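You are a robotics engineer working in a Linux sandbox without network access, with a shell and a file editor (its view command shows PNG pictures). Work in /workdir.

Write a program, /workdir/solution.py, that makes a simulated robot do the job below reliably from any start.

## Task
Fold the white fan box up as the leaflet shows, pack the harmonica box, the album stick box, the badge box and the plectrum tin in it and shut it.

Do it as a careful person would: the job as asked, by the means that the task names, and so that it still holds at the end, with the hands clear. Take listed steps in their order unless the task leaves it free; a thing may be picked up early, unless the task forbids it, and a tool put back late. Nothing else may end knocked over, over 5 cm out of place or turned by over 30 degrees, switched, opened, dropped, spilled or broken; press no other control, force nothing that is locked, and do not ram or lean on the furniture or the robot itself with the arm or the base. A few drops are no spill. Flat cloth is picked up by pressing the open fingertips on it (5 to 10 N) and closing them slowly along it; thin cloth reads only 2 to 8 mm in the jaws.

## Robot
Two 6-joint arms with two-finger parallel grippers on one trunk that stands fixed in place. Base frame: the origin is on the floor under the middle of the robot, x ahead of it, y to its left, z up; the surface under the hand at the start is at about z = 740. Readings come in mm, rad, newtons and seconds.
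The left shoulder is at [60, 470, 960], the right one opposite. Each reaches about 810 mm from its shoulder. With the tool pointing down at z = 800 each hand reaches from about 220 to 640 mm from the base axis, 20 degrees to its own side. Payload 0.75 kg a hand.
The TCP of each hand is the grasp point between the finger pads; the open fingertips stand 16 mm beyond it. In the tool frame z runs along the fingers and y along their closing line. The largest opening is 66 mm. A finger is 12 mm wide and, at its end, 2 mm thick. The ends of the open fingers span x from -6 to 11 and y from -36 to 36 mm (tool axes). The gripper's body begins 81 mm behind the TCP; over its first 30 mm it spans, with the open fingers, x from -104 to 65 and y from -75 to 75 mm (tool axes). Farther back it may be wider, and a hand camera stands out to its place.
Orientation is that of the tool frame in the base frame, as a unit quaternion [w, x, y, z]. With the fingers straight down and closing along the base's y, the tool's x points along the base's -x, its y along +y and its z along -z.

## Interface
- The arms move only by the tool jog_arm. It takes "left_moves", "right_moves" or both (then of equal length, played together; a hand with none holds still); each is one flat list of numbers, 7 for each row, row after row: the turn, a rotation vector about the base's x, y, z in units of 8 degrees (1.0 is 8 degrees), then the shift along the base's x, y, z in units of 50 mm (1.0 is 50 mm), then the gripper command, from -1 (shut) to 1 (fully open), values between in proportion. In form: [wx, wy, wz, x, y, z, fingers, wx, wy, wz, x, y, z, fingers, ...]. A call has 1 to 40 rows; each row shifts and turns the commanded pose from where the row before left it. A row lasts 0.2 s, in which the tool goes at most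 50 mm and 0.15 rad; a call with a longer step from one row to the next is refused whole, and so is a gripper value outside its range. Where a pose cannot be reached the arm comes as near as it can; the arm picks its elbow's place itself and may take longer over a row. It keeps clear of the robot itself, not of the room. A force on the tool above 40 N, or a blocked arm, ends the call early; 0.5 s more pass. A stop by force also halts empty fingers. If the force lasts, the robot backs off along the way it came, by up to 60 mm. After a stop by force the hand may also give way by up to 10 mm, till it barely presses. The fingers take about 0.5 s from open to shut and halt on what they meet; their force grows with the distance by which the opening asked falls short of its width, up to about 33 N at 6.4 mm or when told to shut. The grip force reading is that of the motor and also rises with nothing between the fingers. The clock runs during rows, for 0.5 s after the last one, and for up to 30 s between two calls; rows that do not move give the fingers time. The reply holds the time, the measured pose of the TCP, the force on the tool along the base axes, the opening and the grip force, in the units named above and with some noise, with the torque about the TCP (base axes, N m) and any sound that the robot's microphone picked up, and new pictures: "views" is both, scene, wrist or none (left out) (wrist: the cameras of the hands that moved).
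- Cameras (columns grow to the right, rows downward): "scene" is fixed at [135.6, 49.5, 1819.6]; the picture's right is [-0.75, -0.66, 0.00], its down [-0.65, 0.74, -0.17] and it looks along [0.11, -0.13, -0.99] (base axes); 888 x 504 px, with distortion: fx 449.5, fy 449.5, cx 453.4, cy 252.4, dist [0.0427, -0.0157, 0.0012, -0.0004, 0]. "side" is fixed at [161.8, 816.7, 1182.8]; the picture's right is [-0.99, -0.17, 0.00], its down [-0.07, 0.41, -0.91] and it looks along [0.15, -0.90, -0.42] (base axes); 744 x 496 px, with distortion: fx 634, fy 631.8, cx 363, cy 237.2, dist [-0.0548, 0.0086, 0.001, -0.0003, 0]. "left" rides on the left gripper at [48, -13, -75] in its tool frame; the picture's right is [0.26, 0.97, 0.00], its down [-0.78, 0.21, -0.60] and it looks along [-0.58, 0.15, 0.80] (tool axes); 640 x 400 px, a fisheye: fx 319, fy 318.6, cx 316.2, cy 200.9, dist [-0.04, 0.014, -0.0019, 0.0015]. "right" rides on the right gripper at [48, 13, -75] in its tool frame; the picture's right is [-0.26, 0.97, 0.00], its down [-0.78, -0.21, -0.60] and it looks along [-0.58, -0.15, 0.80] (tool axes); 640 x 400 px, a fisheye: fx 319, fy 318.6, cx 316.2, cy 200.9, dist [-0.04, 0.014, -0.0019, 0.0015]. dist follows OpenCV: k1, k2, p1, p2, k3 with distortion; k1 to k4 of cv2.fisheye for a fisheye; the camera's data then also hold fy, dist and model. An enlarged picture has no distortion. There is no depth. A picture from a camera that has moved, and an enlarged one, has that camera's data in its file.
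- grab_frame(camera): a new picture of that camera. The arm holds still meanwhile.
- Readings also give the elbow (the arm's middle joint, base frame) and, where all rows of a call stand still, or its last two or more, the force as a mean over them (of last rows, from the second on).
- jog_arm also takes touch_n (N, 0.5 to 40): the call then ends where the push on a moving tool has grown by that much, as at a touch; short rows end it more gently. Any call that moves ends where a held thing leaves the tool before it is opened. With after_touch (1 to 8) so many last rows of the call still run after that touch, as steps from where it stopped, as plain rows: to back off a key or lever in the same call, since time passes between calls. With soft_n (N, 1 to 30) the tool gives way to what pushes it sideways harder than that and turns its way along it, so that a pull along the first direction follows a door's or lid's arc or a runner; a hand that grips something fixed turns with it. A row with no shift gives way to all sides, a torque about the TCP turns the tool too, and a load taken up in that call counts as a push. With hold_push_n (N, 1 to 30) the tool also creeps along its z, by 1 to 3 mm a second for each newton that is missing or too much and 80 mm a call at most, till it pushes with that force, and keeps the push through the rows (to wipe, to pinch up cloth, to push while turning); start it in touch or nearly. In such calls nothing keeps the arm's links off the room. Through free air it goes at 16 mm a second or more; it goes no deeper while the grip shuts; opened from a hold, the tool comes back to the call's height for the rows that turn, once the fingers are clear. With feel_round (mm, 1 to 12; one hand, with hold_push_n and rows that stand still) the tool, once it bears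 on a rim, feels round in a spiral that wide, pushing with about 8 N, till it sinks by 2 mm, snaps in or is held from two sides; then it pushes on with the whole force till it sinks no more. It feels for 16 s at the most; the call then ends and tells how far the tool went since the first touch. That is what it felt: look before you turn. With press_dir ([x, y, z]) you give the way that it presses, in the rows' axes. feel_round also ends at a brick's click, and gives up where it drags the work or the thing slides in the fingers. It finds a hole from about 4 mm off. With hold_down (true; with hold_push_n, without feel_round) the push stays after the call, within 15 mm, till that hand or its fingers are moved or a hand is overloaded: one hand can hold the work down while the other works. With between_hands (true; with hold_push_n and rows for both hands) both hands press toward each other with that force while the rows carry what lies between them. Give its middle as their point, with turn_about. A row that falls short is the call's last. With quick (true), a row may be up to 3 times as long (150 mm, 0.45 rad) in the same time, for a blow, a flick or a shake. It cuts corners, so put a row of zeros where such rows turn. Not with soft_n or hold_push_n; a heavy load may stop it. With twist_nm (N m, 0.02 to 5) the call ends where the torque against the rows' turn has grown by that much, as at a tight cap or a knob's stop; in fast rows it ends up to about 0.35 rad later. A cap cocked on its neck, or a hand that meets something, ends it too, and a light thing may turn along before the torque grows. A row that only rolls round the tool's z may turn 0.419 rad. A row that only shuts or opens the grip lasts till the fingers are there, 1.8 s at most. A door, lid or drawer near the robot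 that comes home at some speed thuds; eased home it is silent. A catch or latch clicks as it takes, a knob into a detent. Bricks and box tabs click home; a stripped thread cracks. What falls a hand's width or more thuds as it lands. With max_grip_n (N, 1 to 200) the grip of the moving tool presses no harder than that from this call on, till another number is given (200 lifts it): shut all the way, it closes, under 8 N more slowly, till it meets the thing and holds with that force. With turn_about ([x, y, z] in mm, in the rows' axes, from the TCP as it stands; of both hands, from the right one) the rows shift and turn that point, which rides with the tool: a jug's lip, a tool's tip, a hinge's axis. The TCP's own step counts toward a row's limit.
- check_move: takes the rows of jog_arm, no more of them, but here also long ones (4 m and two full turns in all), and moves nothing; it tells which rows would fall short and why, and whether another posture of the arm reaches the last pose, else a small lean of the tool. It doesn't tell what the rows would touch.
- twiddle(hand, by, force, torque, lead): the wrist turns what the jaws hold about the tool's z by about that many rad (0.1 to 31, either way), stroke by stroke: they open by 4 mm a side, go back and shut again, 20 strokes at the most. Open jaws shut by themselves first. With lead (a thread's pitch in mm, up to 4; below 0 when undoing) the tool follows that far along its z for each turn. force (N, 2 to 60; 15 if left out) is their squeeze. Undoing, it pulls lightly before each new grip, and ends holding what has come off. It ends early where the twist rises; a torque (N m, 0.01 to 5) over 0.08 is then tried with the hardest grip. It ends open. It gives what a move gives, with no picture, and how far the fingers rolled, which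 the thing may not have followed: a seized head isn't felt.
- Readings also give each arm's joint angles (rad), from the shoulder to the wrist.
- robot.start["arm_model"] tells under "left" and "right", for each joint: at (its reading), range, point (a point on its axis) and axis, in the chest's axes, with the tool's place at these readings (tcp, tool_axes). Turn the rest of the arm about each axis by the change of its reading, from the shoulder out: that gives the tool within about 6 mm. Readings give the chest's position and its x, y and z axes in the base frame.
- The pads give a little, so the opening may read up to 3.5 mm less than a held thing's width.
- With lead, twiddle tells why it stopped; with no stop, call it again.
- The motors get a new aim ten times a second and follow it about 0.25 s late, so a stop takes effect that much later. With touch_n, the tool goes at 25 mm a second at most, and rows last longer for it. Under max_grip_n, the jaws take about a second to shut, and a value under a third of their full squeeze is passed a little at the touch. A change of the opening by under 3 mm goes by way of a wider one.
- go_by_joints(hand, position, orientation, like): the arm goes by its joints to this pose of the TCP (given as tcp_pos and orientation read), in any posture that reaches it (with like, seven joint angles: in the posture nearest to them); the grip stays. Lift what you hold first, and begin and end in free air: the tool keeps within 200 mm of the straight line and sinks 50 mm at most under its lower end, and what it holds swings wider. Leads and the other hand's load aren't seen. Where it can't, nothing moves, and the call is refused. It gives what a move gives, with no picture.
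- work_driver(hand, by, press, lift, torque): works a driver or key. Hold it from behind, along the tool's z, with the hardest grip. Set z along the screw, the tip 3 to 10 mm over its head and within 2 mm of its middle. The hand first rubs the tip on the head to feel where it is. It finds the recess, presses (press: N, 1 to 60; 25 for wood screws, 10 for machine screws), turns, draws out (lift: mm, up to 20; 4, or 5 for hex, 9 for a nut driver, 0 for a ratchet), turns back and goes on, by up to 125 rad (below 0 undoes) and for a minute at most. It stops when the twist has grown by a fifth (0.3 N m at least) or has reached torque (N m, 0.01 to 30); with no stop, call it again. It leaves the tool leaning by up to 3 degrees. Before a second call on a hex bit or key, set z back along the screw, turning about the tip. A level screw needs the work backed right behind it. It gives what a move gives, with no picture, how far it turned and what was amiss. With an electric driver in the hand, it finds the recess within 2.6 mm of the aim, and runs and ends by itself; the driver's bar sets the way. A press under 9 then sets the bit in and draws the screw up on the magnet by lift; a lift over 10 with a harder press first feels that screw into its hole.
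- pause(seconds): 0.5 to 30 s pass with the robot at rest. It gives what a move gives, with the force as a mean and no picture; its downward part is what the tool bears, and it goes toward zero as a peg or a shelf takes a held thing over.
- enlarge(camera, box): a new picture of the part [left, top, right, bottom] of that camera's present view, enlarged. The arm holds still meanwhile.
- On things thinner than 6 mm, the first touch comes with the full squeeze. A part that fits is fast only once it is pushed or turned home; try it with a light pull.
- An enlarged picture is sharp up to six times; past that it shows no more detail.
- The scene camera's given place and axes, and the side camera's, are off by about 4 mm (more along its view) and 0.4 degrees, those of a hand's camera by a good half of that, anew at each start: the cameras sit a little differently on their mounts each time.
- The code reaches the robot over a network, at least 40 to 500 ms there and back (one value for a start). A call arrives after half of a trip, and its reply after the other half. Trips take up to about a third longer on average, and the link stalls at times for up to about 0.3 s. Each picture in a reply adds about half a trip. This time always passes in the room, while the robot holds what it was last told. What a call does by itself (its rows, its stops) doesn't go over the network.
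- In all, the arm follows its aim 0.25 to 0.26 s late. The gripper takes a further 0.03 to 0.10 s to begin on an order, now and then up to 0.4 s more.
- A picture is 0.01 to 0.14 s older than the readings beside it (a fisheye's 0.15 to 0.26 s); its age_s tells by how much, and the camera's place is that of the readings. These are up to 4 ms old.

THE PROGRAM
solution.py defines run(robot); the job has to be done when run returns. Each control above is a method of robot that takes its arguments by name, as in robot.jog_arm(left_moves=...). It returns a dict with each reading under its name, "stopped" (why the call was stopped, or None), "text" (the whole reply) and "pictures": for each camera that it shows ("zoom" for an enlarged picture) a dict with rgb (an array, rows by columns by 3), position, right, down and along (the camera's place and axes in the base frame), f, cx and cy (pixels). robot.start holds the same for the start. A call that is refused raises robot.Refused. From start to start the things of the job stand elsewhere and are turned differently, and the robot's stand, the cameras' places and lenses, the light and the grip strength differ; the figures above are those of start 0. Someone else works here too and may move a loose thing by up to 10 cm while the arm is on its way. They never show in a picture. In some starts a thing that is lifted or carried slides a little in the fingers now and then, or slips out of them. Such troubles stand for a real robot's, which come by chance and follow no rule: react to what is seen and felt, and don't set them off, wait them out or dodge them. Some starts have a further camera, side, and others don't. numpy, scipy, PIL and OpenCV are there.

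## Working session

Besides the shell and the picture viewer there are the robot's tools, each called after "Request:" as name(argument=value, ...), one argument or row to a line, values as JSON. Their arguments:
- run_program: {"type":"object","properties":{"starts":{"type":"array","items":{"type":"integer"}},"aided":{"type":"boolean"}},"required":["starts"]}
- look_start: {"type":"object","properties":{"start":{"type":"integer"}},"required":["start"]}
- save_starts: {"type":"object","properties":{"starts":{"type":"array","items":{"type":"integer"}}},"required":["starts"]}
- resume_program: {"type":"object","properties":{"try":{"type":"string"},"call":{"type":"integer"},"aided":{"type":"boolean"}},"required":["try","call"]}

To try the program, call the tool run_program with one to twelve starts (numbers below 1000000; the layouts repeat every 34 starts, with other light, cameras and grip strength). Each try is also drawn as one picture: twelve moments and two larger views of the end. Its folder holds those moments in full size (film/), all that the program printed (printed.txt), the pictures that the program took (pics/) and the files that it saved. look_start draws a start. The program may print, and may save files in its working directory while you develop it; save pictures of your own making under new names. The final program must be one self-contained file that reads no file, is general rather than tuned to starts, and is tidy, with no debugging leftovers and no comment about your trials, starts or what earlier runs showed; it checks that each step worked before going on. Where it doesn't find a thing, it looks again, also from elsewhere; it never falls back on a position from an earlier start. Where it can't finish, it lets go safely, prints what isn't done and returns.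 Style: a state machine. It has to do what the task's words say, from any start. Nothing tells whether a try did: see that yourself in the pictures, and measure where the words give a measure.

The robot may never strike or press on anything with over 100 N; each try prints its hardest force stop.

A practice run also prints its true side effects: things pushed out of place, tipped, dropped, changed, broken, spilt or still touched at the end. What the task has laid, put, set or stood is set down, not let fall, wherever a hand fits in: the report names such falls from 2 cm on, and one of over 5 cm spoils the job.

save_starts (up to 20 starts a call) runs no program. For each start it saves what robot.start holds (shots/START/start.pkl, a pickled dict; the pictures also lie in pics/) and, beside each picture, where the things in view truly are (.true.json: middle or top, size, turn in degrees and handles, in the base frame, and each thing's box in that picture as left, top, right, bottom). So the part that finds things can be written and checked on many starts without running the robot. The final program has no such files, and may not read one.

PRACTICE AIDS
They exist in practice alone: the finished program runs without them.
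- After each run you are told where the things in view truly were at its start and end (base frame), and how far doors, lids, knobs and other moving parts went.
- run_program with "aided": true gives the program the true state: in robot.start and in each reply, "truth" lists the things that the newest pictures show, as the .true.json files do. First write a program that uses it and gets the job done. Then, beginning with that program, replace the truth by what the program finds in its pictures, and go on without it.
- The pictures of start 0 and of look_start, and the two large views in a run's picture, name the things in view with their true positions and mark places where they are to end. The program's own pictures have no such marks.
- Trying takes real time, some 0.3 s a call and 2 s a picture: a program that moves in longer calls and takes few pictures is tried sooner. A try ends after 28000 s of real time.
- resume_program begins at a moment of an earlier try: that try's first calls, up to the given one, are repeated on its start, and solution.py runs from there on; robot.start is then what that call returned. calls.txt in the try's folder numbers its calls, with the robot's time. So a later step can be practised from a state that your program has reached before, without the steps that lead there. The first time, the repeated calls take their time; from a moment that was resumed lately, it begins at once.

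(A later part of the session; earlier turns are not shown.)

```bash
cd /workdir && cat src/a.py
```

```text
"""Fold the white fan box, pack the four things into it and shut it.

Lengths are in mm, forces in N, angles in degrees unless a name says otherwise.
The box frame has its origin under the middle of the box's floor, X pointing
away from the robot, Y toward the lid and Z up.
"""
import re
from collections import Counter
from dataclasses import dataclass, field, replace
from itertools import product

import cv2
import numpy as np
from scipy.optimize import least_squares
from scipy.spatial.transform import Rotation

X, Y, Z = np.eye(3)
ZERO = np.zeros(3)
HANDS = ("left", "right")
OTHER = {"left": "right", "right": "left"}
OPEN = 66.0                     # widest opening of the jaws
TIP = 16.0                      # fingertips beyond the TCP
JOINTS = [0, 1, 3, 4, 5, 6]     # the joints that move, among the seven that are read


class Fault(Exception):
    """A step did not have the effect that it should have."""


# ---------------------------------------------------------------- geometry

def vec(*values):
    return np.array(values, float)


def norm(v):
    return float(np.linalg.norm(v))


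def unit(v):
    return np.asarray(v, float) / norm(v)


def cos_sin(angle):
    return np.cos(np.radians(angle)), np.sin(np.radians(angle))


def rot(rotvec):
    angle = norm(rotvec)
    if angle < 1e-12:
        return np.eye(3)
    x, y, z = np.asarray(rotvec) / angle
    k = np.array([[0, -z, y], [z, 0, -x], [-y, x, 0]])
    return np.eye(3) + np.sin(angle) * k + (1 - np.cos(angle)) * k @ k


def turn(axis, angle):
    return rot(axis * np.radians(angle))


def rotvec(matrix):
    return Rotation.from_matrix(matrix).as_rotvec()


def tool(azimuth, tilt):
    """Tool axes with the fingers down, tilted toward an azimuth and closing across it."""
    return turn(Z, azimuth) @ turn(Y, -tilt) @ np.diag([-1.0, 1.0, -1.0])


@dataclass
class Pose:
    p: np.ndarray
    R: np.ndarray

    def __matmul__(self, other):
        return Pose(self.p + self.R @ other.p, self.R @ other.R)

    def __call__(self, points):
        return np.asarray(points, float) @ self.R.T + self.p

    def inverse(self):
        return Pose(-self.R.T @ self.p, self.R.T)

    def nudged(self, change):
        """Shifted (mm) and turned (degrees) in its own axes."""
        return self @ Pose(change[:3], rot(np.radians(change[3:6])))


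# ---------------------------------------------------------------- the arms

class Chain:
    """Kinematics of one arm, up to the point between its fingertips."""

    def __init__(self, model, chest):
        self.at = np.array(model["at"])[JOINTS]
        self.limits = np.array(model["range"])[JOINTS]
        self.axes = np.array([chest.R @ unit(model["axis"][i]) for i in JOINTS])
        self.points = chest(np.array(model["point"])[JOINTS])
        axes = Rotation.from_matrix(chest.R @ np.array(model["tool_axes"]).T).as_matrix()
        self.home = Pose(chest(model["tcp"]) + TIP * axes[:, 2], axes)

    def links(self, q):
        """Fingertip pose, and every joint's axis and place."""
        R, t = np.eye(3), np.zeros(3)
        axes, points = np.empty((6, 3)), np.empty((6, 3))
        for i in range(6):
            axes[i], points[i] = R @ self.axes[i], R @ self.points[i] + t
            r = rot(self.axes[i] * (q[i] - self.at[i]))
            t, R = t + R @ (self.points[i] - r @ self.points[i]), R @ r
        return Pose(t, R) @ self.home, axes, points

    def forward(self, q):
        return self.links(q)[0]

    def inverse(self, pose):
        """Elbow-up joint angles for a pose, and how far they fall short of it."""
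        shoulder, elbow, wrist = self.points[[1, 2, 4]]
        upper, fore = norm(elbow - shoulder), norm(wrist - elbow)

        def spread(w):
            r = min(norm(w), upper + fore - 0.1)
            rise = np.arccos(np.clip((upper**2 + r**2 - fore**2) / (2 * upper * r), -1, 1))
            bend = np.arccos(np.clip((r**2 - upper**2 - fore**2) / (2 * upper * fore), -1, 1))
            return vec(np.arctan2(w[1], w[0]) * self.axes[0, 2], np.arccos(w[2] / norm(w)) - rise, bend)

        change = pose.R @ self.home.R.T
        w = pose.p + change @ (wrist - self.home.p) - shoulder
        zero = self.at[:3] - spread(wrist - shoulder)
        q = np.zeros(6)
        for _ in range(60):
            q[:3] = zero + spread(w)
            if q[1] < self.limits[1, 1] - 0.01:
                break
            w[:2] *= 0.997
        arm = np.eye(3)
        for i in range(3):
            arm = arm @ rot(self.axes[i] * (q[i] - self.at[i]))
        basis = np.array([self.axes[3], self.axes[4], np.cross(self.axes[3], self.axes[4])]).T
        m = basis.T @ arm.T @ change @ rot(self.axes[4] * self.at[4]) @ basis
        q[3:] = (np.arctan2(m[1, 0], -m[2, 0]) + self.at[3], np.arccos(np.clip(m[0, 0], -1, 1)),
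                 np.arctan2(m[0, 1], m[0, 2]) + self.at[5])
        q[3:] = (q[3:] + np.pi) % (2 * np.pi) - np.pi
        q = np.clip(q, self.limits[:, 0], self.limits[:, 1])
        got = self.forward(q)
        return q, norm(got.p - pose.p) + 200 * norm(rotvec(got.R @ pose.R.T))


@dataclass
class Aim:
    """A waypoint of the fingertips. What is left out stays as it was."""
    p: np.ndarray = None
    R: np.ndarray = None
    opening: float = None
    force: np.ndarray = None    # to be exerted there
    speed: float = None         # mm a row
    firm: np.ndarray = None     # keeps the joints' friction loaded along this direction
    swing: bool = False         # go by the joints rather than in a straight line


class Arm:
    """One soft arm: its calibration, and the commands that bring it where it should be."""
    STIFFNESS = vec(90, 320, 220, 80, 100, 15)                      # N m / rad
    PLAY = vec(5, 5.2, 8.5, 2.5, 2.8, 7.5) / 1000                   # rad lost to friction
    PLAY_BY_LOAD = vec(0, 0.85, 0, 0, 0, 0) / 1000
    SAG = vec(-0.7, 3.5, 7, 1, 0.7, -2) / 1000
    SAG_BY_LOAD = vec(0, 2, 0, 6, 9, 0) / 1000
    TURN = 0.115                                                    # rad a row

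    def __init__(self, chain):
        self.chain = chain
        self.offset = np.zeros(6)       # true less read joint angles, rad
        self.mount = np.zeros(6)        # the hand camera's place less its nominal one
        self.trim = np.zeros(6)
        self.lead = np.zeros(6)
        self.read = self.q = self.loaded = self.command = chain.at
        self.aim = Aim(chain.home.p, chain.home.R, OPEN, ZERO)
        self.force, self.torque, self.opening = ZERO, ZERO, OPEN

    def take(self, reply, hand):
        w, x, y, z = reply[hand + "_orientation"]
        R = Rotation.from_quat([x, y, z, w]).as_matrix()
        self.reported = Pose(np.array(reply[hand + "_tcp_pos"]) + TIP * R[:, 2], R)
        q, short = self.chain.inverse(self.reported)
        self.read = q if short < 1.5 else np.array(reply[hand + "_joint angles"])[JOINTS]
        self.force, self.torque = np.array(reply[hand + "_wrist_force"]), np.array(reply[hand + "_ft_torque"])
        self.opening = reply[hand + "_gripper_width"]

    @property
    def pose(self):
        return self.chain.forward(self.read + self.offset)

    def cost(self, pose):
        """How awkward a pose is for the arm; 10 or more when it is out of reach."""
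        q, short = self.chain.inverse(pose)
        stretch = norm(self.chain.links(q)[2][4] - self.chain.points[1])
        return (10 * short + abs(q[3]) + 0.5 * abs(q[5]) + 4 * max(0, 0.6 - q[4]) + 4 * max(0, q[4] - 1.9)
                + max(0, stretch - 570) / 5)

    def reaches(self, pose):
        q, short = self.chain.inverse(pose)
        return short < 1 and q[1] - self.offset[1] < self.chain.limits[1, 1] - 0.03

    @property
    def error(self):
        return self.pose.p - self.aim.p

    @staticmethod
    def weight(tip, axes, points):
        """The torque that the arm's own weight puts on each joint."""
        masses = [(0.8, (points[1] + points[2]) / 2, 1), (0.9, (points[2] + points[4]) / 2, 3),
                  (0.9, 0.6 * points[4] + 0.4 * tip.p - 8 * tip.R[:, 0], 5)]
        return sum(-0.0098 * kg * np.cross(axes, at - points)[:, 2] * (np.arange(6) <= last) for kg, at, last in masses)

    def drive(self, q, aim):
        """Set the joint command that gives q and the aim's force, despite sag and friction."""
        tip, axes, points = self.chain.links(q)
        jacobian, weight = np.cross(axes, tip.p - points), self.weight(tip, axes, points)
        loaded = q + jacobian @ aim.force / 1000 / self.STIFFNESS
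        if aim.firm is None:
            self.lead = np.clip(self.lead + (loaded - self.loaded) / 0.001, -1, 1)
        else:
            self.lead = np.clip(np.sign(jacobian @ aim.firm) + (q - self.q) / 0.002, -1, 1)
        self.q, self.loaded, self.aim = q, loaded, aim
        self.command = (loaded - self.offset - self.trim - self.SAG - self.SAG_BY_LOAD * weight
                        + self.lead * (self.PLAY + self.PLAY_BY_LOAD * abs(weight)))

    def plan(self, way):
        """One (joint angles, aim) for each row along the waypoints."""
        rows, q, last = [], self.q, self.aim
        for aim in way:
            aim = replace(aim, **{k: getattr(last, k) for k in ("p", "R", "opening", "force")
                                  if getattr(aim, k) is None})
            speed, twist = aim.speed or 33, rotvec(aim.R @ last.R.T)
            if aim.swing:
                end = self.chain.inverse(aim)[0]
                poses = [self.chain.forward(q + (end - q) * t) for t in np.linspace(0, 1, 9)]
                count = max(abs(end - q).max() / 0.2, *(
                    8 * max(norm(a.p - b.p) / speed, norm(rotvec(a.R @ b.R.T)) / self.TURN)
                    for a, b in zip(poses, poses[1:])))
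            else:
                count = max(norm(aim.p - last.p) / speed, norm(twist) / self.TURN)
            count = int(np.ceil(max(count, norm(aim.force - last.force) / 8, 1) - 1e-6))
            for t in np.arange(1, count + 1) / count:
                if aim.swing:
                    joints = q + (end - q) * t
                    pose = self.chain.forward(joints)
                else:
                    pose = Pose(last.p + (aim.p - last.p) * t, rot(twist * t) @ last.R)
                    joints = self.chain.inverse(pose)[0]
                rows.append((joints, Aim(pose.p, pose.R, last.opening + (aim.opening - last.opening) * t,
                                         last.force + (aim.force - last.force) * t, firm=aim.firm)))
            q, last = rows[-1]
        return rows

    def row(self, q, aim):
        before = self.chain.forward(self.command)
        self.drive(q, aim)
        after = self.chain.forward(self.command)
        shift = after.p - before.p - TIP * (after.R - before.R)[:, 2]
        return [*(rotvec(after.R @ before.R.T) / np.radians(8)), *(shift / 50),
                np.clip(2 * aim.opening / OPEN - 1, -1, 1)]

    def sensed_command(self):
        """The joint command that explains the motors' present effort."""
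        tip, axes, points = self.chain.links(self.read)
        effort = np.cross(axes, tip(-TIP * Z) - points) @ self.force / 1000 + axes @ self.torque
        return self.read - effort / self.STIFFNESS - self.SAG - self.SAG_BY_LOAD * self.weight(tip, axes, points)

    def give_way(self):
        """After a stop the robot drops its command; take up the new one, and the place where the arm stands."""
        self.lead = np.zeros(6)
        self.q = self.loaded = self.read + self.offset
        self.aim, self.command = Aim(self.pose.p, self.pose.R, self.aim.opening, ZERO), self.sensed_command()


class Rig:
    """The robot: both arms, the cameras and the microphone."""

    def __init__(self, robot):
        self.robot = robot
        chest = Pose(np.array(robot.start["chest position"], float),
                     Rotation.from_matrix(np.array(robot.start["chest axes"]).T).as_matrix())
        self.arms = {h: Arm(Chain(robot.start["arm_model"][h], chest)) for h in HANDS}
        self.scene = robot.start["pictures"]["scene"]
        self.scene_fix = Pose(ZERO, np.eye(3))
        self.white = {"scene": white_of(self.scene)}
        self.clicks = 0
        self.take(robot.start)
        for arm in self.arms.values():
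            arm.give_way()

    def take(self, reply):
        for hand, arm in self.arms.items():
            if hand + "_tcp_pos" in reply:
                arm.take(reply, hand)
        self.clicks += sum(line.count("click") for line in reply["text"].splitlines() if "heard" in line)
        return reply

    def call(self, name, **arguments):
        try:
            return self.take(getattr(self.robot, name)(**arguments))
        except self.robot.Refused as refusal:
            raise Fault(f"{name} was refused: {refusal}") from None

    def anchor(self, hand, pose):
        """Go to a pose in free air by an absolute command, from which the rows then count."""
        arm = self.arms[hand]
        arm.trim = np.zeros(6)
        arm.drive(arm.chain.inverse(pose)[0], Aim(pose.p, pose.R, arm.aim.opening, ZERO))
        sent = arm.chain.forward(arm.command)
        x, y, z, w = Rotation.from_matrix(sent.R).as_quat().tolist()
        self.call("go_by_joints", hand=hand, position=(sent.p - TIP * sent.R[:, 2]).tolist(),
                  orientation=[w, x, y, z], like=np.insert(arm.command, 2, 0).tolist())

    def move(self, rest=0, settle=False, loaded=False, **ways):
        """Lead one or both hands along waypoints; with settle, learn from where they end in free air.

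        Card that slides out of the jaws also stops a call, which matters only to a loaded hand.
        """
        plans = {h: self.arms[h].plan(way) for h, way in ways.items()}
        done, count = 0, max(map(len, plans.values())) + rest
        while done < count:
            arguments = {}
            for hand, plan in plans.items():
                rows = np.array([self.arms[hand].row(*plan[min(i, len(plan) - 1)])
                                 for i in range(done, min(done + 40, count))])
                arguments[hand + "_moves"] = rows.ravel().tolist()
                if max(map(norm, rows[:, :3])) > 1.07 or max(map(norm, rows[:, 3:6])) > 0.995:
                    arguments["quick"] = True
            reply = self.call("jog_arm", **arguments)
            if reply["stopped"]:
                self.call("pause", seconds=0.5)
                for arm in self.arms.values():
                    arm.give_way()
                if loaded or "left the tool" not in reply["stopped"]:
                    raise Fault(reply["stopped"])
                row = re.search(r"row (\d+)", reply["stopped"])
                done += max(1, int(row[1]) - 1) if row else len(rows)
                continue
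            for mm, rad in re.findall(r"short by ([\d.]+) mm and ([\d.]+) rad", reply["text"]):
                if float(mm) > 6 or float(rad) > 0.07:
                    raise Fault("a hand fell short of its aim")
            done += len(rows)
        if settle:
            for hand in plans:
                arm = self.arms[hand]
                if norm(arm.chain.forward(arm.q).p - arm.pose.p) > 15:
                    raise Fault(f"the {hand} hand is not where it was sent")
                arm.trim = arm.trim + 0.7 * (arm.read + arm.offset - arm.q)

    def go(self, hand, *way, **options):
        self.move(**{hand: way}, **options)

    def hand_view(self, hand):
        picture = self.call("grab_frame", camera=hand)["pictures"][hand]
        arm = self.arms[hand]
        seat = arm.reported.inverse() @ camera_pose(picture)
        white = self.white.setdefault(hand, white_of(picture))
        return View(picture, arm.pose @ seat.nudged(arm.mount), white, hand, arm.read, seat)

    def scene_view(self, around=None):
        """The whole scene picture, or the part of it around some points, enlarged."""
        if around is None:
            picture = self.call("grab_frame", camera="scene")["pictures"]["scene"]
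        else:
            whole = View(self.scene, self.scene_fix @ camera_pose(self.scene), None)
            uv = whole.project(around)
            box = np.clip([uv.min(0), uv.max(0)], 0, whole.size).astype(int)
            if (box[1] - box[0]).min() < 16:
                return self.scene_view()
            picture = self.call("enlarge", camera="scene", box=box.ravel().tolist())["pictures"]["zoom"]
        return View(picture, self.scene_fix @ camera_pose(picture), self.white["scene"])
```

```bash
cd /workdir && cat src/b.py
```

```text
# ---------------------------------------------------------------- pictures

def camera_pose(picture):
    axes = np.array([picture["right"], picture["down"], picture["along"]]).T
    return Pose(np.array(picture["position"], float), Rotation.from_matrix(axes).as_matrix())


def white_of(picture):
    """The colour that a camera gives to white things, from a picture with white card in it."""
    rgb = cv2.GaussianBlur(picture["rgb"], (0, 0), 1.5).reshape(-1, 3).astype(float)
    rgb = rgb[(rgb.max(1) < 248) & (rgb[:, 0] < 1.3 * rgb[:, 2]) & (rgb[:, 2] < 1.3 * rgb[:, 0])]
    white = np.median(rgb[rgb.min(1) >= np.percentile(rgb.min(1), 93)], 0)
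    return white / white.mean()


def ramp(value, low, high):
    return np.clip((value - low) / (high - low), 0, 1)


def sample(image, uv):
    uv = np.asarray(uv, np.float32)
    flat = uv.reshape(len(uv), -1, 2)
    return cv2.remap(image, flat[..., 0], flat[..., 1], cv2.INTER_LINEAR).reshape(uv.shape[:-1])


class View:
    """A picture, the pose of its camera and, for a hand camera, the arm's posture."""

    def __init__(self, picture, pose, white, hand=None, joints=None, seat=None):
        self.picture, self.pose, self.white = picture, pose, white
        self.hand, self.joints, self.seat = hand, joints, seat
        self.size = picture["rgb"].shape[1::-1]
        self.cache = {}

    def project(self, points, pose=None):
        x, y, z = np.moveaxis((pose or self.pose).inverse()(points), -1, 0)
        camera, d = self.picture, self.picture.get("dist")
        if camera.get("model") == "fisheye":
            r = np.maximum(np.hypot(x, y), 1e-9)
            a = np.arctan2(r, z)
            k = a * (1 + a**2 * (d[0] + a**2 * (d[1] + a**2 * (d[2] + a**2 * d[3])))) / r
            x, y = x * k, y * k
        else:
            x, y = x / np.maximum(z, 1), y / np.maximum(z, 1)
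            if d is not None:
                r = np.minimum(x * x + y * y, 2)
                k = 1 + r * (d[0] + r * (d[1] + r * d[4]))
                x, y = (x * k + 2 * d[2] * x * y + d[3] * (r + 2 * x * x),
                        y * k + 2 * d[3] * x * y + d[2] * (r + 2 * y * y))
        return np.stack([x * camera["f"] + camera["cx"], y * camera.get("fy", camera["f"]) + camera["cy"]], -1)

    def maps(self, colour):
        """How much each pixel has this colour, how much it is background, and the level that steps between them."""
        if colour not in self.cache:
            rgb = cv2.GaussianBlur(self.picture["rgb"].astype(np.float32), (0, 0), 0.7) / self.white
            r, g, b = np.moveaxis(np.log(rgb + 8), -1, 0)
            lit = ramp(rgb.max(2), 55, 85)
            if colour == "white":
                inside = ramp(r - b, 0.22, 0.12) * ramp(rgb.min(2), 85, 115)
                outside = ramp(r - b, 0.16, 0.26) * ramp(rgb[..., 0], 35, 55)
                level = rgb[..., 2] / 120
            else:
                inside = {"blue": lambda: ramp(b - r, 0.1, 0.5) * ramp(b - g, 0, 0.2),
                          "green": lambda: ramp(g - r, 0.05, 0.35) * ramp(g - b, 0.03, 0.15),
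                          "yellow": lambda: ramp(g - b - (r - g), 0.35, 0.7) * ramp(r - g, -0.15, -0.05),
                          "red": lambda: ramp(r - g - 0.6 * (g - b), 0.15, 0.4)}[colour]()
                inside = inside * ramp(rgb.max(2), 22, 36)
                outside, level = (1 - inside) * lit, inside
            self.cache[colour] = [np.ascontiguousarray(m, np.float32) for m in (inside, outside, level)]
        return self.cache[colour]

    def ground(self, colour, corner, shape, step, height):
        """The colour's map as seen from straight above: +1 on it, -1 on background, 0 where hidden."""
        grid = np.stack([*np.indices(shape) * step + np.reshape(corner, (2, 1, 1)), np.full(shape, height)], -1)
        inside, outside, _ = self.maps(colour)
        return sample(inside - outside, self.project(grid))

    def normals(self, points, along, outward):
        uv = self.project(points)
        tangent = self.project(points + along) - uv
        normal = tangent[:, ::-1] * [1, -1] / np.maximum(np.linalg.norm(tangent, axis=1), 1e-6)[:, None]
        across = ((self.project(points + outward) - uv) * normal).sum(1)
        return uv, normal * np.sign(across)[:, None]

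    def steps(self, colour, uv, normal, offsets):
        """How clearly the colour ends at these pixel offsets across each edge."""
        inside, outside, level = self.maps(colour)
        at = uv[:, None] + offsets[..., None] * normal[:, None]
        n = normal[:, None]
        return (np.clip(sample(level, at - n) - sample(level, at + n), 0, None)
                * np.minimum(sample(inside, at - 2 * n), sample(inside, at - 3.5 * n))
                * np.maximum(sample(outside, at + 2 * n), sample(outside, at + 3.5 * n)))

    def match(self, colour, edges, reach):
        """Look for the model's edges within reach (mm) of where they should be."""
        uv, normal = self.normals(*edges)
        scale = self.picture["f"] / np.linalg.norm(edges[0] - self.pose.p, axis=1)
        count = int(np.clip(reach * np.median(scale), 4, 60))
        span = np.linspace(-1, 1, 2 * count + 1)
        offsets = np.maximum(reach * scale, 2.5)[:, None] * span
        steps = self.steps(colour, uv, normal, offsets)
        best = np.clip((steps * (1 - 0.6 * span**2)).argmax(1), 1, 2 * count - 1)
        rows = np.arange(len(uv))
        a, b, c = (steps[rows, best + k] for k in (-1, 0, 1))
        shift = offsets[rows, best] + (offsets[:, 1] - offsets[:, 0]) * np.clip(
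            (c - a) / np.maximum(2 * (2 * b - a - c), 1e-3), -1, 1)
        found = b > 0.12
        inside, outside, _ = self.maps(colour)
        seen = sample(inside + outside, uv[:, None] + np.array([-3, 3])[:, None] * normal[:, None]).min(1) > 0.5
        return Match(found, (uv + shift[:, None] * normal)[found], normal[found], scale[found], int((seen | found).sum()))


@dataclass
class Match:
    found: np.ndarray
    uv: np.ndarray
    normal: np.ndarray
    scale: np.ndarray       # pixels a mm
    seen: int               # edge points that nothing hides

    def misfit(self, uv):
        """Distances from the model's edge points, in units of their uncertainty."""
        return ((uv - self.uv) * self.normal).sum(1) / np.hypot(0.6, 0.4 * self.scale)


def fit(views, colour, model, spread, reaches, camera=lambda view, x: view.pose):
    """Parameters, expected within spread of zero, that lay a model's edges on those in the views.

    model(x, eye) gives the edges that show from eye and a function that places their points for
    other parameters. Returns the parameters, the matches and the share of visible edges that agree.
    """
    x = np.zeros(len(spread))
    for reach in reaches:
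        pairs = []
        for view in views:
            placed = View(view.picture, camera(view, x), view.white)
            placed.cache = view.cache
            edges, place = model(x, placed.pose.p)
            if len(edges[0]):
                pairs.append((view, placed.match(colour, edges, reach), place))

        def misfit(x):
            return np.concatenate([[]] + [match.misfit(view.project(place(x)[match.found], camera(view, x)))
                                          for view, match, place in pairs])

        def residuals(x, soft=max(1.0, reach / 4)):
            e = misfit(x) / soft
            return np.concatenate([soft * np.sign(e) * np.sqrt(np.log1p(e * e)) / 2, x / spread])

        x = least_squares(residuals, x, x_scale=spread, max_nfev=8, method="trf").x
    agree = int((abs(misfit(x)) < 2.5).sum())
    return x, agree, agree / max(1, sum(match.seen for _, match, _ in pairs))


# ---------------------------------------------------------------- the card

CARD = 3.0      # thickness


def mirrored(half):
    return half + [(-x, y) for x, y in half[::-1]]


class Panel:
    """A piece of the blank: its outline when flat, and the crease on which it turns upward."""

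    def __init__(self, parent, pivot, axis, outline):
        self.parent, self.pivot, self.axis = parent, vec(*pivot, CARD / 2), axis
        self.outline = np.array(outline, float)
        if cv2.contourArea(self.outline.astype(np.float32), True) < 0:
            self.outline = self.outline[::-1]
        ends = list(zip(self.outline, np.roll(self.outline, -1, 0)))
        self.inward = np.array([[*unit((a[1] - b[1], b[0] - a[0])), 0] for a, b in ends])
        points = [(a + (b - a) * (i + 0.5) / n, k) for k, (a, b) in enumerate(ends)
                  for n in [int(norm(b - a) / 5)] for i in range(n)]
        self.points = np.array([[*p, CARD / 2] for p, _ in points]).reshape(-1, 3)
        self.outward = -self.inward[[k for _, k in points]]

    def holds(self, points):
        """Which points of the flat blank lie on this panel, whose outline is all but convex."""
        return (((points[:, None, :2] - self.outline) * self.inward[:, :2]).sum(2) > -0.3).all(1)


def blank_panels():
    """The panels by name; +1 in a name is the side away from the robot, -1 the near side."""
    panels = {"floor": Panel(None, (0, 0), X, mirrored([(89, -71), (89, 72)])),
              "front": Panel("floor", (0, -71), -X, mirrored([(90, -122), (90, -71)])),
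              "top": Panel("front", (0, -122), -X, mirrored([(85.2, -129), (85.5, -122)])),
              "inner": Panel("top", (0, -129), -X, mirrored([(82.6, -178.2), (85.2, -129)])),
              "back": Panel("floor", (0, 72), X, mirrored([(88.7, 72), (88.7, 123)])),
              "lid": Panel("back", (0, 123), X, mirrored([(85, 123), (85, 256)])),
              "flap": Panel("lid", (0, 256), X, mirrored([(79, 256), (67.3, 297.7)]))}
    for s in (1, -1):
        def side(*outline):
            return [(s * x, y) for x, y in outline]
        panels["tab", s] = Panel("inner", (0, -178.2), -X, side((33.5, -181.3), (63.8, -181.3), (67, -178.2), (31, -178.2)))
        panels["side", s] = Panel("floor", (s * 89, 0), -s * Y, side((89, -68.2), (139.4, -68.2), (139.4, 68.6), (89, 68.6)))
        panels["front ear", s] = Panel(("side", s), (0, -68.2), -X, side(
            (92.2, -68.2), (92.2, -128), (127.4, -128), (137.4, -108.4), (137.4, -68.2)))
        panels["back ear", s] = Panel(("side", s), (0, 68.6), X, side(
            (92.3, 68.6), (92.3, 126), (127.5, 126), (137.6, 105.4), (137.4, 68.6)))
        panels["wing", s] = Panel("lid", (s * 84.5, 0), -s * Y, side(
            (85, 128.6), (92.2, 130.3), (101, 135.7), (109.7, 145.2), (117.7, 157.3), (127, 175.3), (127, 232), (85, 248)))
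    return panels


PANELS = blank_panels()


@dataclass
class Box:
    """Where the card is, and by how much each crease is folded."""
    pose: Pose
    angles: dict = field(default_factory=dict)

    def folded(self, angles):
        return Box(self.pose, {**self.angles, **angles})

    def frames(self):
        frames = {None: self.pose}
        for name, panel in PANELS.items():
            frames[name] = frames[panel.parent]
            if self.angles.get(name):
                R = turn(panel.axis, self.angles[name])
                frames[name] = frames[name] @ Pose(panel.pivot - R @ panel.pivot, R)
        del frames[None]
        return frames

    def corners(self):
        return np.vstack([frame(np.insert(PANELS[name].outline, 2, CARD, 1)) for name, frame in self.frames().items()])

    def edges(self, eye, names=None):
        """The borders of the white faces that show from eye, and a function that places them on another Box."""
        frames, parts = self.frames(), []
        for name in names or PANELS:
            panel, sight = PANELS[name], frames[name].inverse()(eye)
            if abs(sight[2]) > 0.08 * norm(sight[:2] - panel.outline.mean(0)):
                parts.append((name, panel.points + Z * np.sign(sight[2]) * CARD / 2, panel.outward))
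        if not parts:
            return (np.zeros((0, 3)),) * 3, None

        def place(box):
            frames = box.frames()
            return np.vstack([frames[name](points) for name, points, _ in parts])

        points = place(self)
        outward = np.vstack([out @ frames[name].R.T for name, _, out in parts])
        along = np.vstack([np.cross(Z, out) @ frames[name].R.T for name, _, out in parts])
        keep = np.ones(len(points), bool)
        for name, frame in frames.items():
            origin, target = frame.inverse()(eye), frame.inverse()(points + 1.5 * outward)
            way = target - origin
            t = (CARD / 2 + np.sign(origin[2]) * CARD / 2 - origin[2]) / np.where(abs(way[:, 2]) > 1e-6, way[:, 2], 1e-6)
            behind = (t - 1) * np.linalg.norm(way, axis=1)
            keep &= ~(PANELS[name].holds(origin + t[:, None] * way) & (t > 0) & (behind < 6))
        return (points[keep], along[keep], outward[keep]), lambda box: place(box)[keep]


def on_board(pose, x):
    """A pose shifted by x[0], x[1] and turned by x[2] about the upright."""
    return pose.nudged(vec(x[0], x[1], 0, 0, 0, x[2]))


def search_box(view, box, within, turns):
    """The box, shifted and turned to where its silhouette best covers the white in a view from above."""
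    step, best = 3.0, (-np.inf, None)
    for angle in turns:
        trial = Box(on_board(box.pose, (0, 0, angle)), box.angles)
        shadows = []
        for name, frame in trial.frames().items():
            way = frame(np.insert(PANELS[name].outline, 2, CARD, 1)) - view.pose.p
            shadows.append((view.pose.p + way * (box.pose.p[2] + CARD - view.pose.p[2]) / way[:, 2:])[:, :2])
        low, high = np.vstack(shadows).min(0) - 24, np.vstack(shadows).max(0) + 24
        mask = np.zeros(((high - low) / step).astype(int), np.uint8)
        for shadow in shadows:
            cv2.fillPoly(mask, [np.round((shadow - low)[:, ::-1] / step * 16).astype(np.int32)], 1, shift=4)
        template = 2.5 * (mask - cv2.dilate(mask, np.ones((11, 11), np.uint8)).astype(np.float32)) + mask
        count = int(within / step)
        ground = view.ground("white", low - count * step, np.add(mask.shape, 2 * count), step, box.pose.p[2] + CARD)
        _, score, _, (j, i) = cv2.minMaxLoc(cv2.matchTemplate(ground, template, cv2.TM_CCORR))
        if score > best[0]:
            best = score, Box(Pose(trial.pose.p + step * vec(i - count, j - count, 0), trial.pose.R), box.angles)
    return best[1]


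def fit_box(view, box, creases=(), panels=None, reaches=(12, 6, 3, 2)):
    """The box laid on its edges in a view, with the named creases free, and how well it agrees."""
    def changed(x):
        return Box(on_board(box.pose, x), {**box.angles, **{
            name: box.angles.get(name, 0) + change for name, change in zip(creases, x[3:])}})

    def model(x, eye):
        edges, place = changed(x).edges(eye, panels)
        return edges, lambda x: place(changed(x))

    x, count, share = fit([view], "white", model, vec(15, 15, 4, *[12] * len(creases)), reaches)
    return changed(x), count, share


def white_share(view, box, angles):
    """How much white shows where the box would reach beyond its silhouette if it had these angles."""
    def silhouette(box):
        mask = np.zeros(view.size[::-1], np.uint8)
        for name, frame in box.frames().items():
            cv2.fillPoly(mask, [view.project(frame(np.insert(PANELS[name].outline, 2, CARD, 1))).astype(np.int32)], 1)
        return mask

    margin = int(8 * view.picture["f"] / norm(box.pose.p - view.pose.p)) + 1
    beyond = silhouette(box.folded(angles)) > cv2.dilate(silhouette(box), np.ones((margin, margin), np.uint8))
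    white, background, _ = (m[beyond].sum() for m in view.maps("white"))
    return white / (white + background + 0.05 * beyond.sum() + 20)


def board_far_edge(view, blank):
    """The X, in the frame of the blank where it first lay, at which the brown board gives way to the table."""
    xs, ys = np.arange(130.0, 215), np.r_[-330:-220:4, 270:450:4]
    uv = view.project(blank.pose(np.stack([*np.meshgrid(xs, ys, indexing="ij"), np.zeros((len(xs), len(ys)))], -1)))
    red = sample(view.picture["rgb"][..., 0].astype(np.float32), uv)
    return xs[4:-4][np.median(red[8:] - red[:-8], axis=1).argmax()]


def calibrate(rig, blank, above, views):
    """Fit the arms' joint offsets, the cameras' mounts and the blank's place to views of the flat blank."""
    def changed(x):
        return Box(blank.pose.nudged(vec(*x[:3], 0, 0, x[3])))

    def unpack(x, hand):
        first = 10 + 12 * HANDS.index(hand)
        arm = rig.arms[hand]
        return arm.offset + np.radians(x[first:first + 6]), arm.mount + x[first + 6:first + 12]

    def camera(view, x):
        if view.hand is None:
            return view.pose.nudged(x[4:10])
        offset, mount = unpack(x, view.hand)
        return rig.arms[view.hand].chain.forward(view.joints + offset) @ view.seat.nudged(mount)

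    def model(x, eye):
        edges, place = changed(x).edges(eye)
        points = changed(x).pose.inverse()(edges[0])
        return edges, lambda x: changed(x).pose(points)

    spread = vec(15, 15, 0.5, 2, 4, 4, 6, 0.4, 0.4, 0.4, *[2, 2, 2, 2, 2, 2, 2, 2, 2.5, 0.25, 0.25, 0.25] * 2)
    x, _, share = fit([above, *views], "white", model, spread, (30, 20, 12, 7, 4, 2.5), camera)
    rig.scene_fix = camera(above, x) @ camera_pose(above.picture).inverse()
    for hand, arm in rig.arms.items():
        arm.offset, arm.mount = unpack(x, hand)
    return changed(x), share


# ---------------------------------------------------------------- the things to pack

@dataclass(eq=False)
class Thing:
    name: str
    colour: str
    size: tuple             # along its x, y and z; the jaws close along its y
    round: bool = False

    def edges(self, pose, eye):
        """Its coloured outline as seen from eye, and the same points in its own frame."""
        half, sight = vec(*self.size) / 2 - 0.2, pose.inverse()(eye)
        if self.round:
            outward = np.array([[*cos_sin(a), 0] for a in range(0, 360, 8)])
            points, along = outward * half + Z * half, np.cross(Z, outward)
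        else:
            rows = []
            for k, (i, j) in enumerate(((1, 2), (2, 0), (0, 1))):
                for a, b in ((1, 1), (1, -1), (-1, 1), (-1, -1)):
                    first, second = a * sight[i] > half[i], b * sight[j] > half[j]
                    if first != second:
                        u, v, w = a * np.eye(3)[i], b * np.eye(3)[j], np.eye(3)[k]
                        rows += [((u + v) * half + t * w, w, v if first else u)
                                 for t in np.arange(2 - half[k], half[k] - 1, 3)]
            points, along, outward = np.swapaxes(rows, 0, 1)
        return (pose(points), along @ pose.R.T, outward @ pose.R.T), points

    def footprint(self, pose):
        x, y = self.size[0] / 2, self.size[1] / 2
        rim = ([(x * c, y * n) for c, n in map(cos_sin, range(0, 360, 30))] if self.round
               else [(a * x, b * y) for a in (-1, -0.5, 0, 0.5, 1) for b in (-1, 1)])
        return pose(np.insert(np.array(rim, float), 2, 0, 1))


def search_thing(view, thing, around, within):
    """A thing's rough pose on the level of around, from the patch of its colour that is nearest its size."""
    step, (length, width, height) = 1.5, thing.size
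    corner = around[:2] - within
    ground = view.ground(thing.colour, corner, (2 * np.asarray(within) / step).astype(int), step, around[2] + height)
    mask = cv2.morphologyEx((ground > 0.2).astype(np.uint8), cv2.MORPH_CLOSE, np.ones((7, 7), np.uint8))
    cv2.drawContours(mask, cv2.findContours(mask, cv2.RETR_EXTERNAL, cv2.CHAIN_APPROX_SIMPLE)[0], -1, 1, -1)
    mask = cv2.morphologyEx(mask, cv2.MORPH_OPEN, np.ones((3, 3), np.uint8))
    best = 0.75, None
    for contour in cv2.findContours(mask, cv2.RETR_EXTERNAL, cv2.CHAIN_APPROX_SIMPLE)[0]:
        a, b, c, _ = cv2.boxPoints(cv2.minAreaRect(contour))[:, ::-1] * step + corner
        short, long = sorted((b - a, c - b), key=norm)
        error = abs(np.log(norm(long) / (length + 2))) + abs(np.log(norm(short) / (width + 3)))
        if error < best[0]:
            best = error, Pose(vec(*(a + c) / 2, around[2] + height / 2), rot(Z * np.arctan2(long[1], long[0])))
    return best[1]


def fit_thing(views, thing, pose, spread=(10, 10, 3, 10, 10, 10), reaches=(9, 5, 3, 2)):
    """A thing's pose laid on its outline in the views, and how well it agrees."""
    def model(x, eye):
        edges, points = thing.edges(pose.nudged(x), eye)
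        return edges, lambda x: pose.nudged(x)(points)

    x, count, share = fit(views, thing.colour, model, vec(*spread), reaches)
    return pose.nudged(x), count, share


HARMONICA = Thing("harmonica box", "blue", (104, 32, 22))
ALBUM = Thing("album stick box", "yellow", (70, 30, 18))
BADGES = Thing("badge box", "green", (44, 44, 18))
TIN = Thing("plectrum tin", "red", (49, 49, 18), round=True)
THINGS = (HARMONICA, ALBUM, BADGES, TIN)
```

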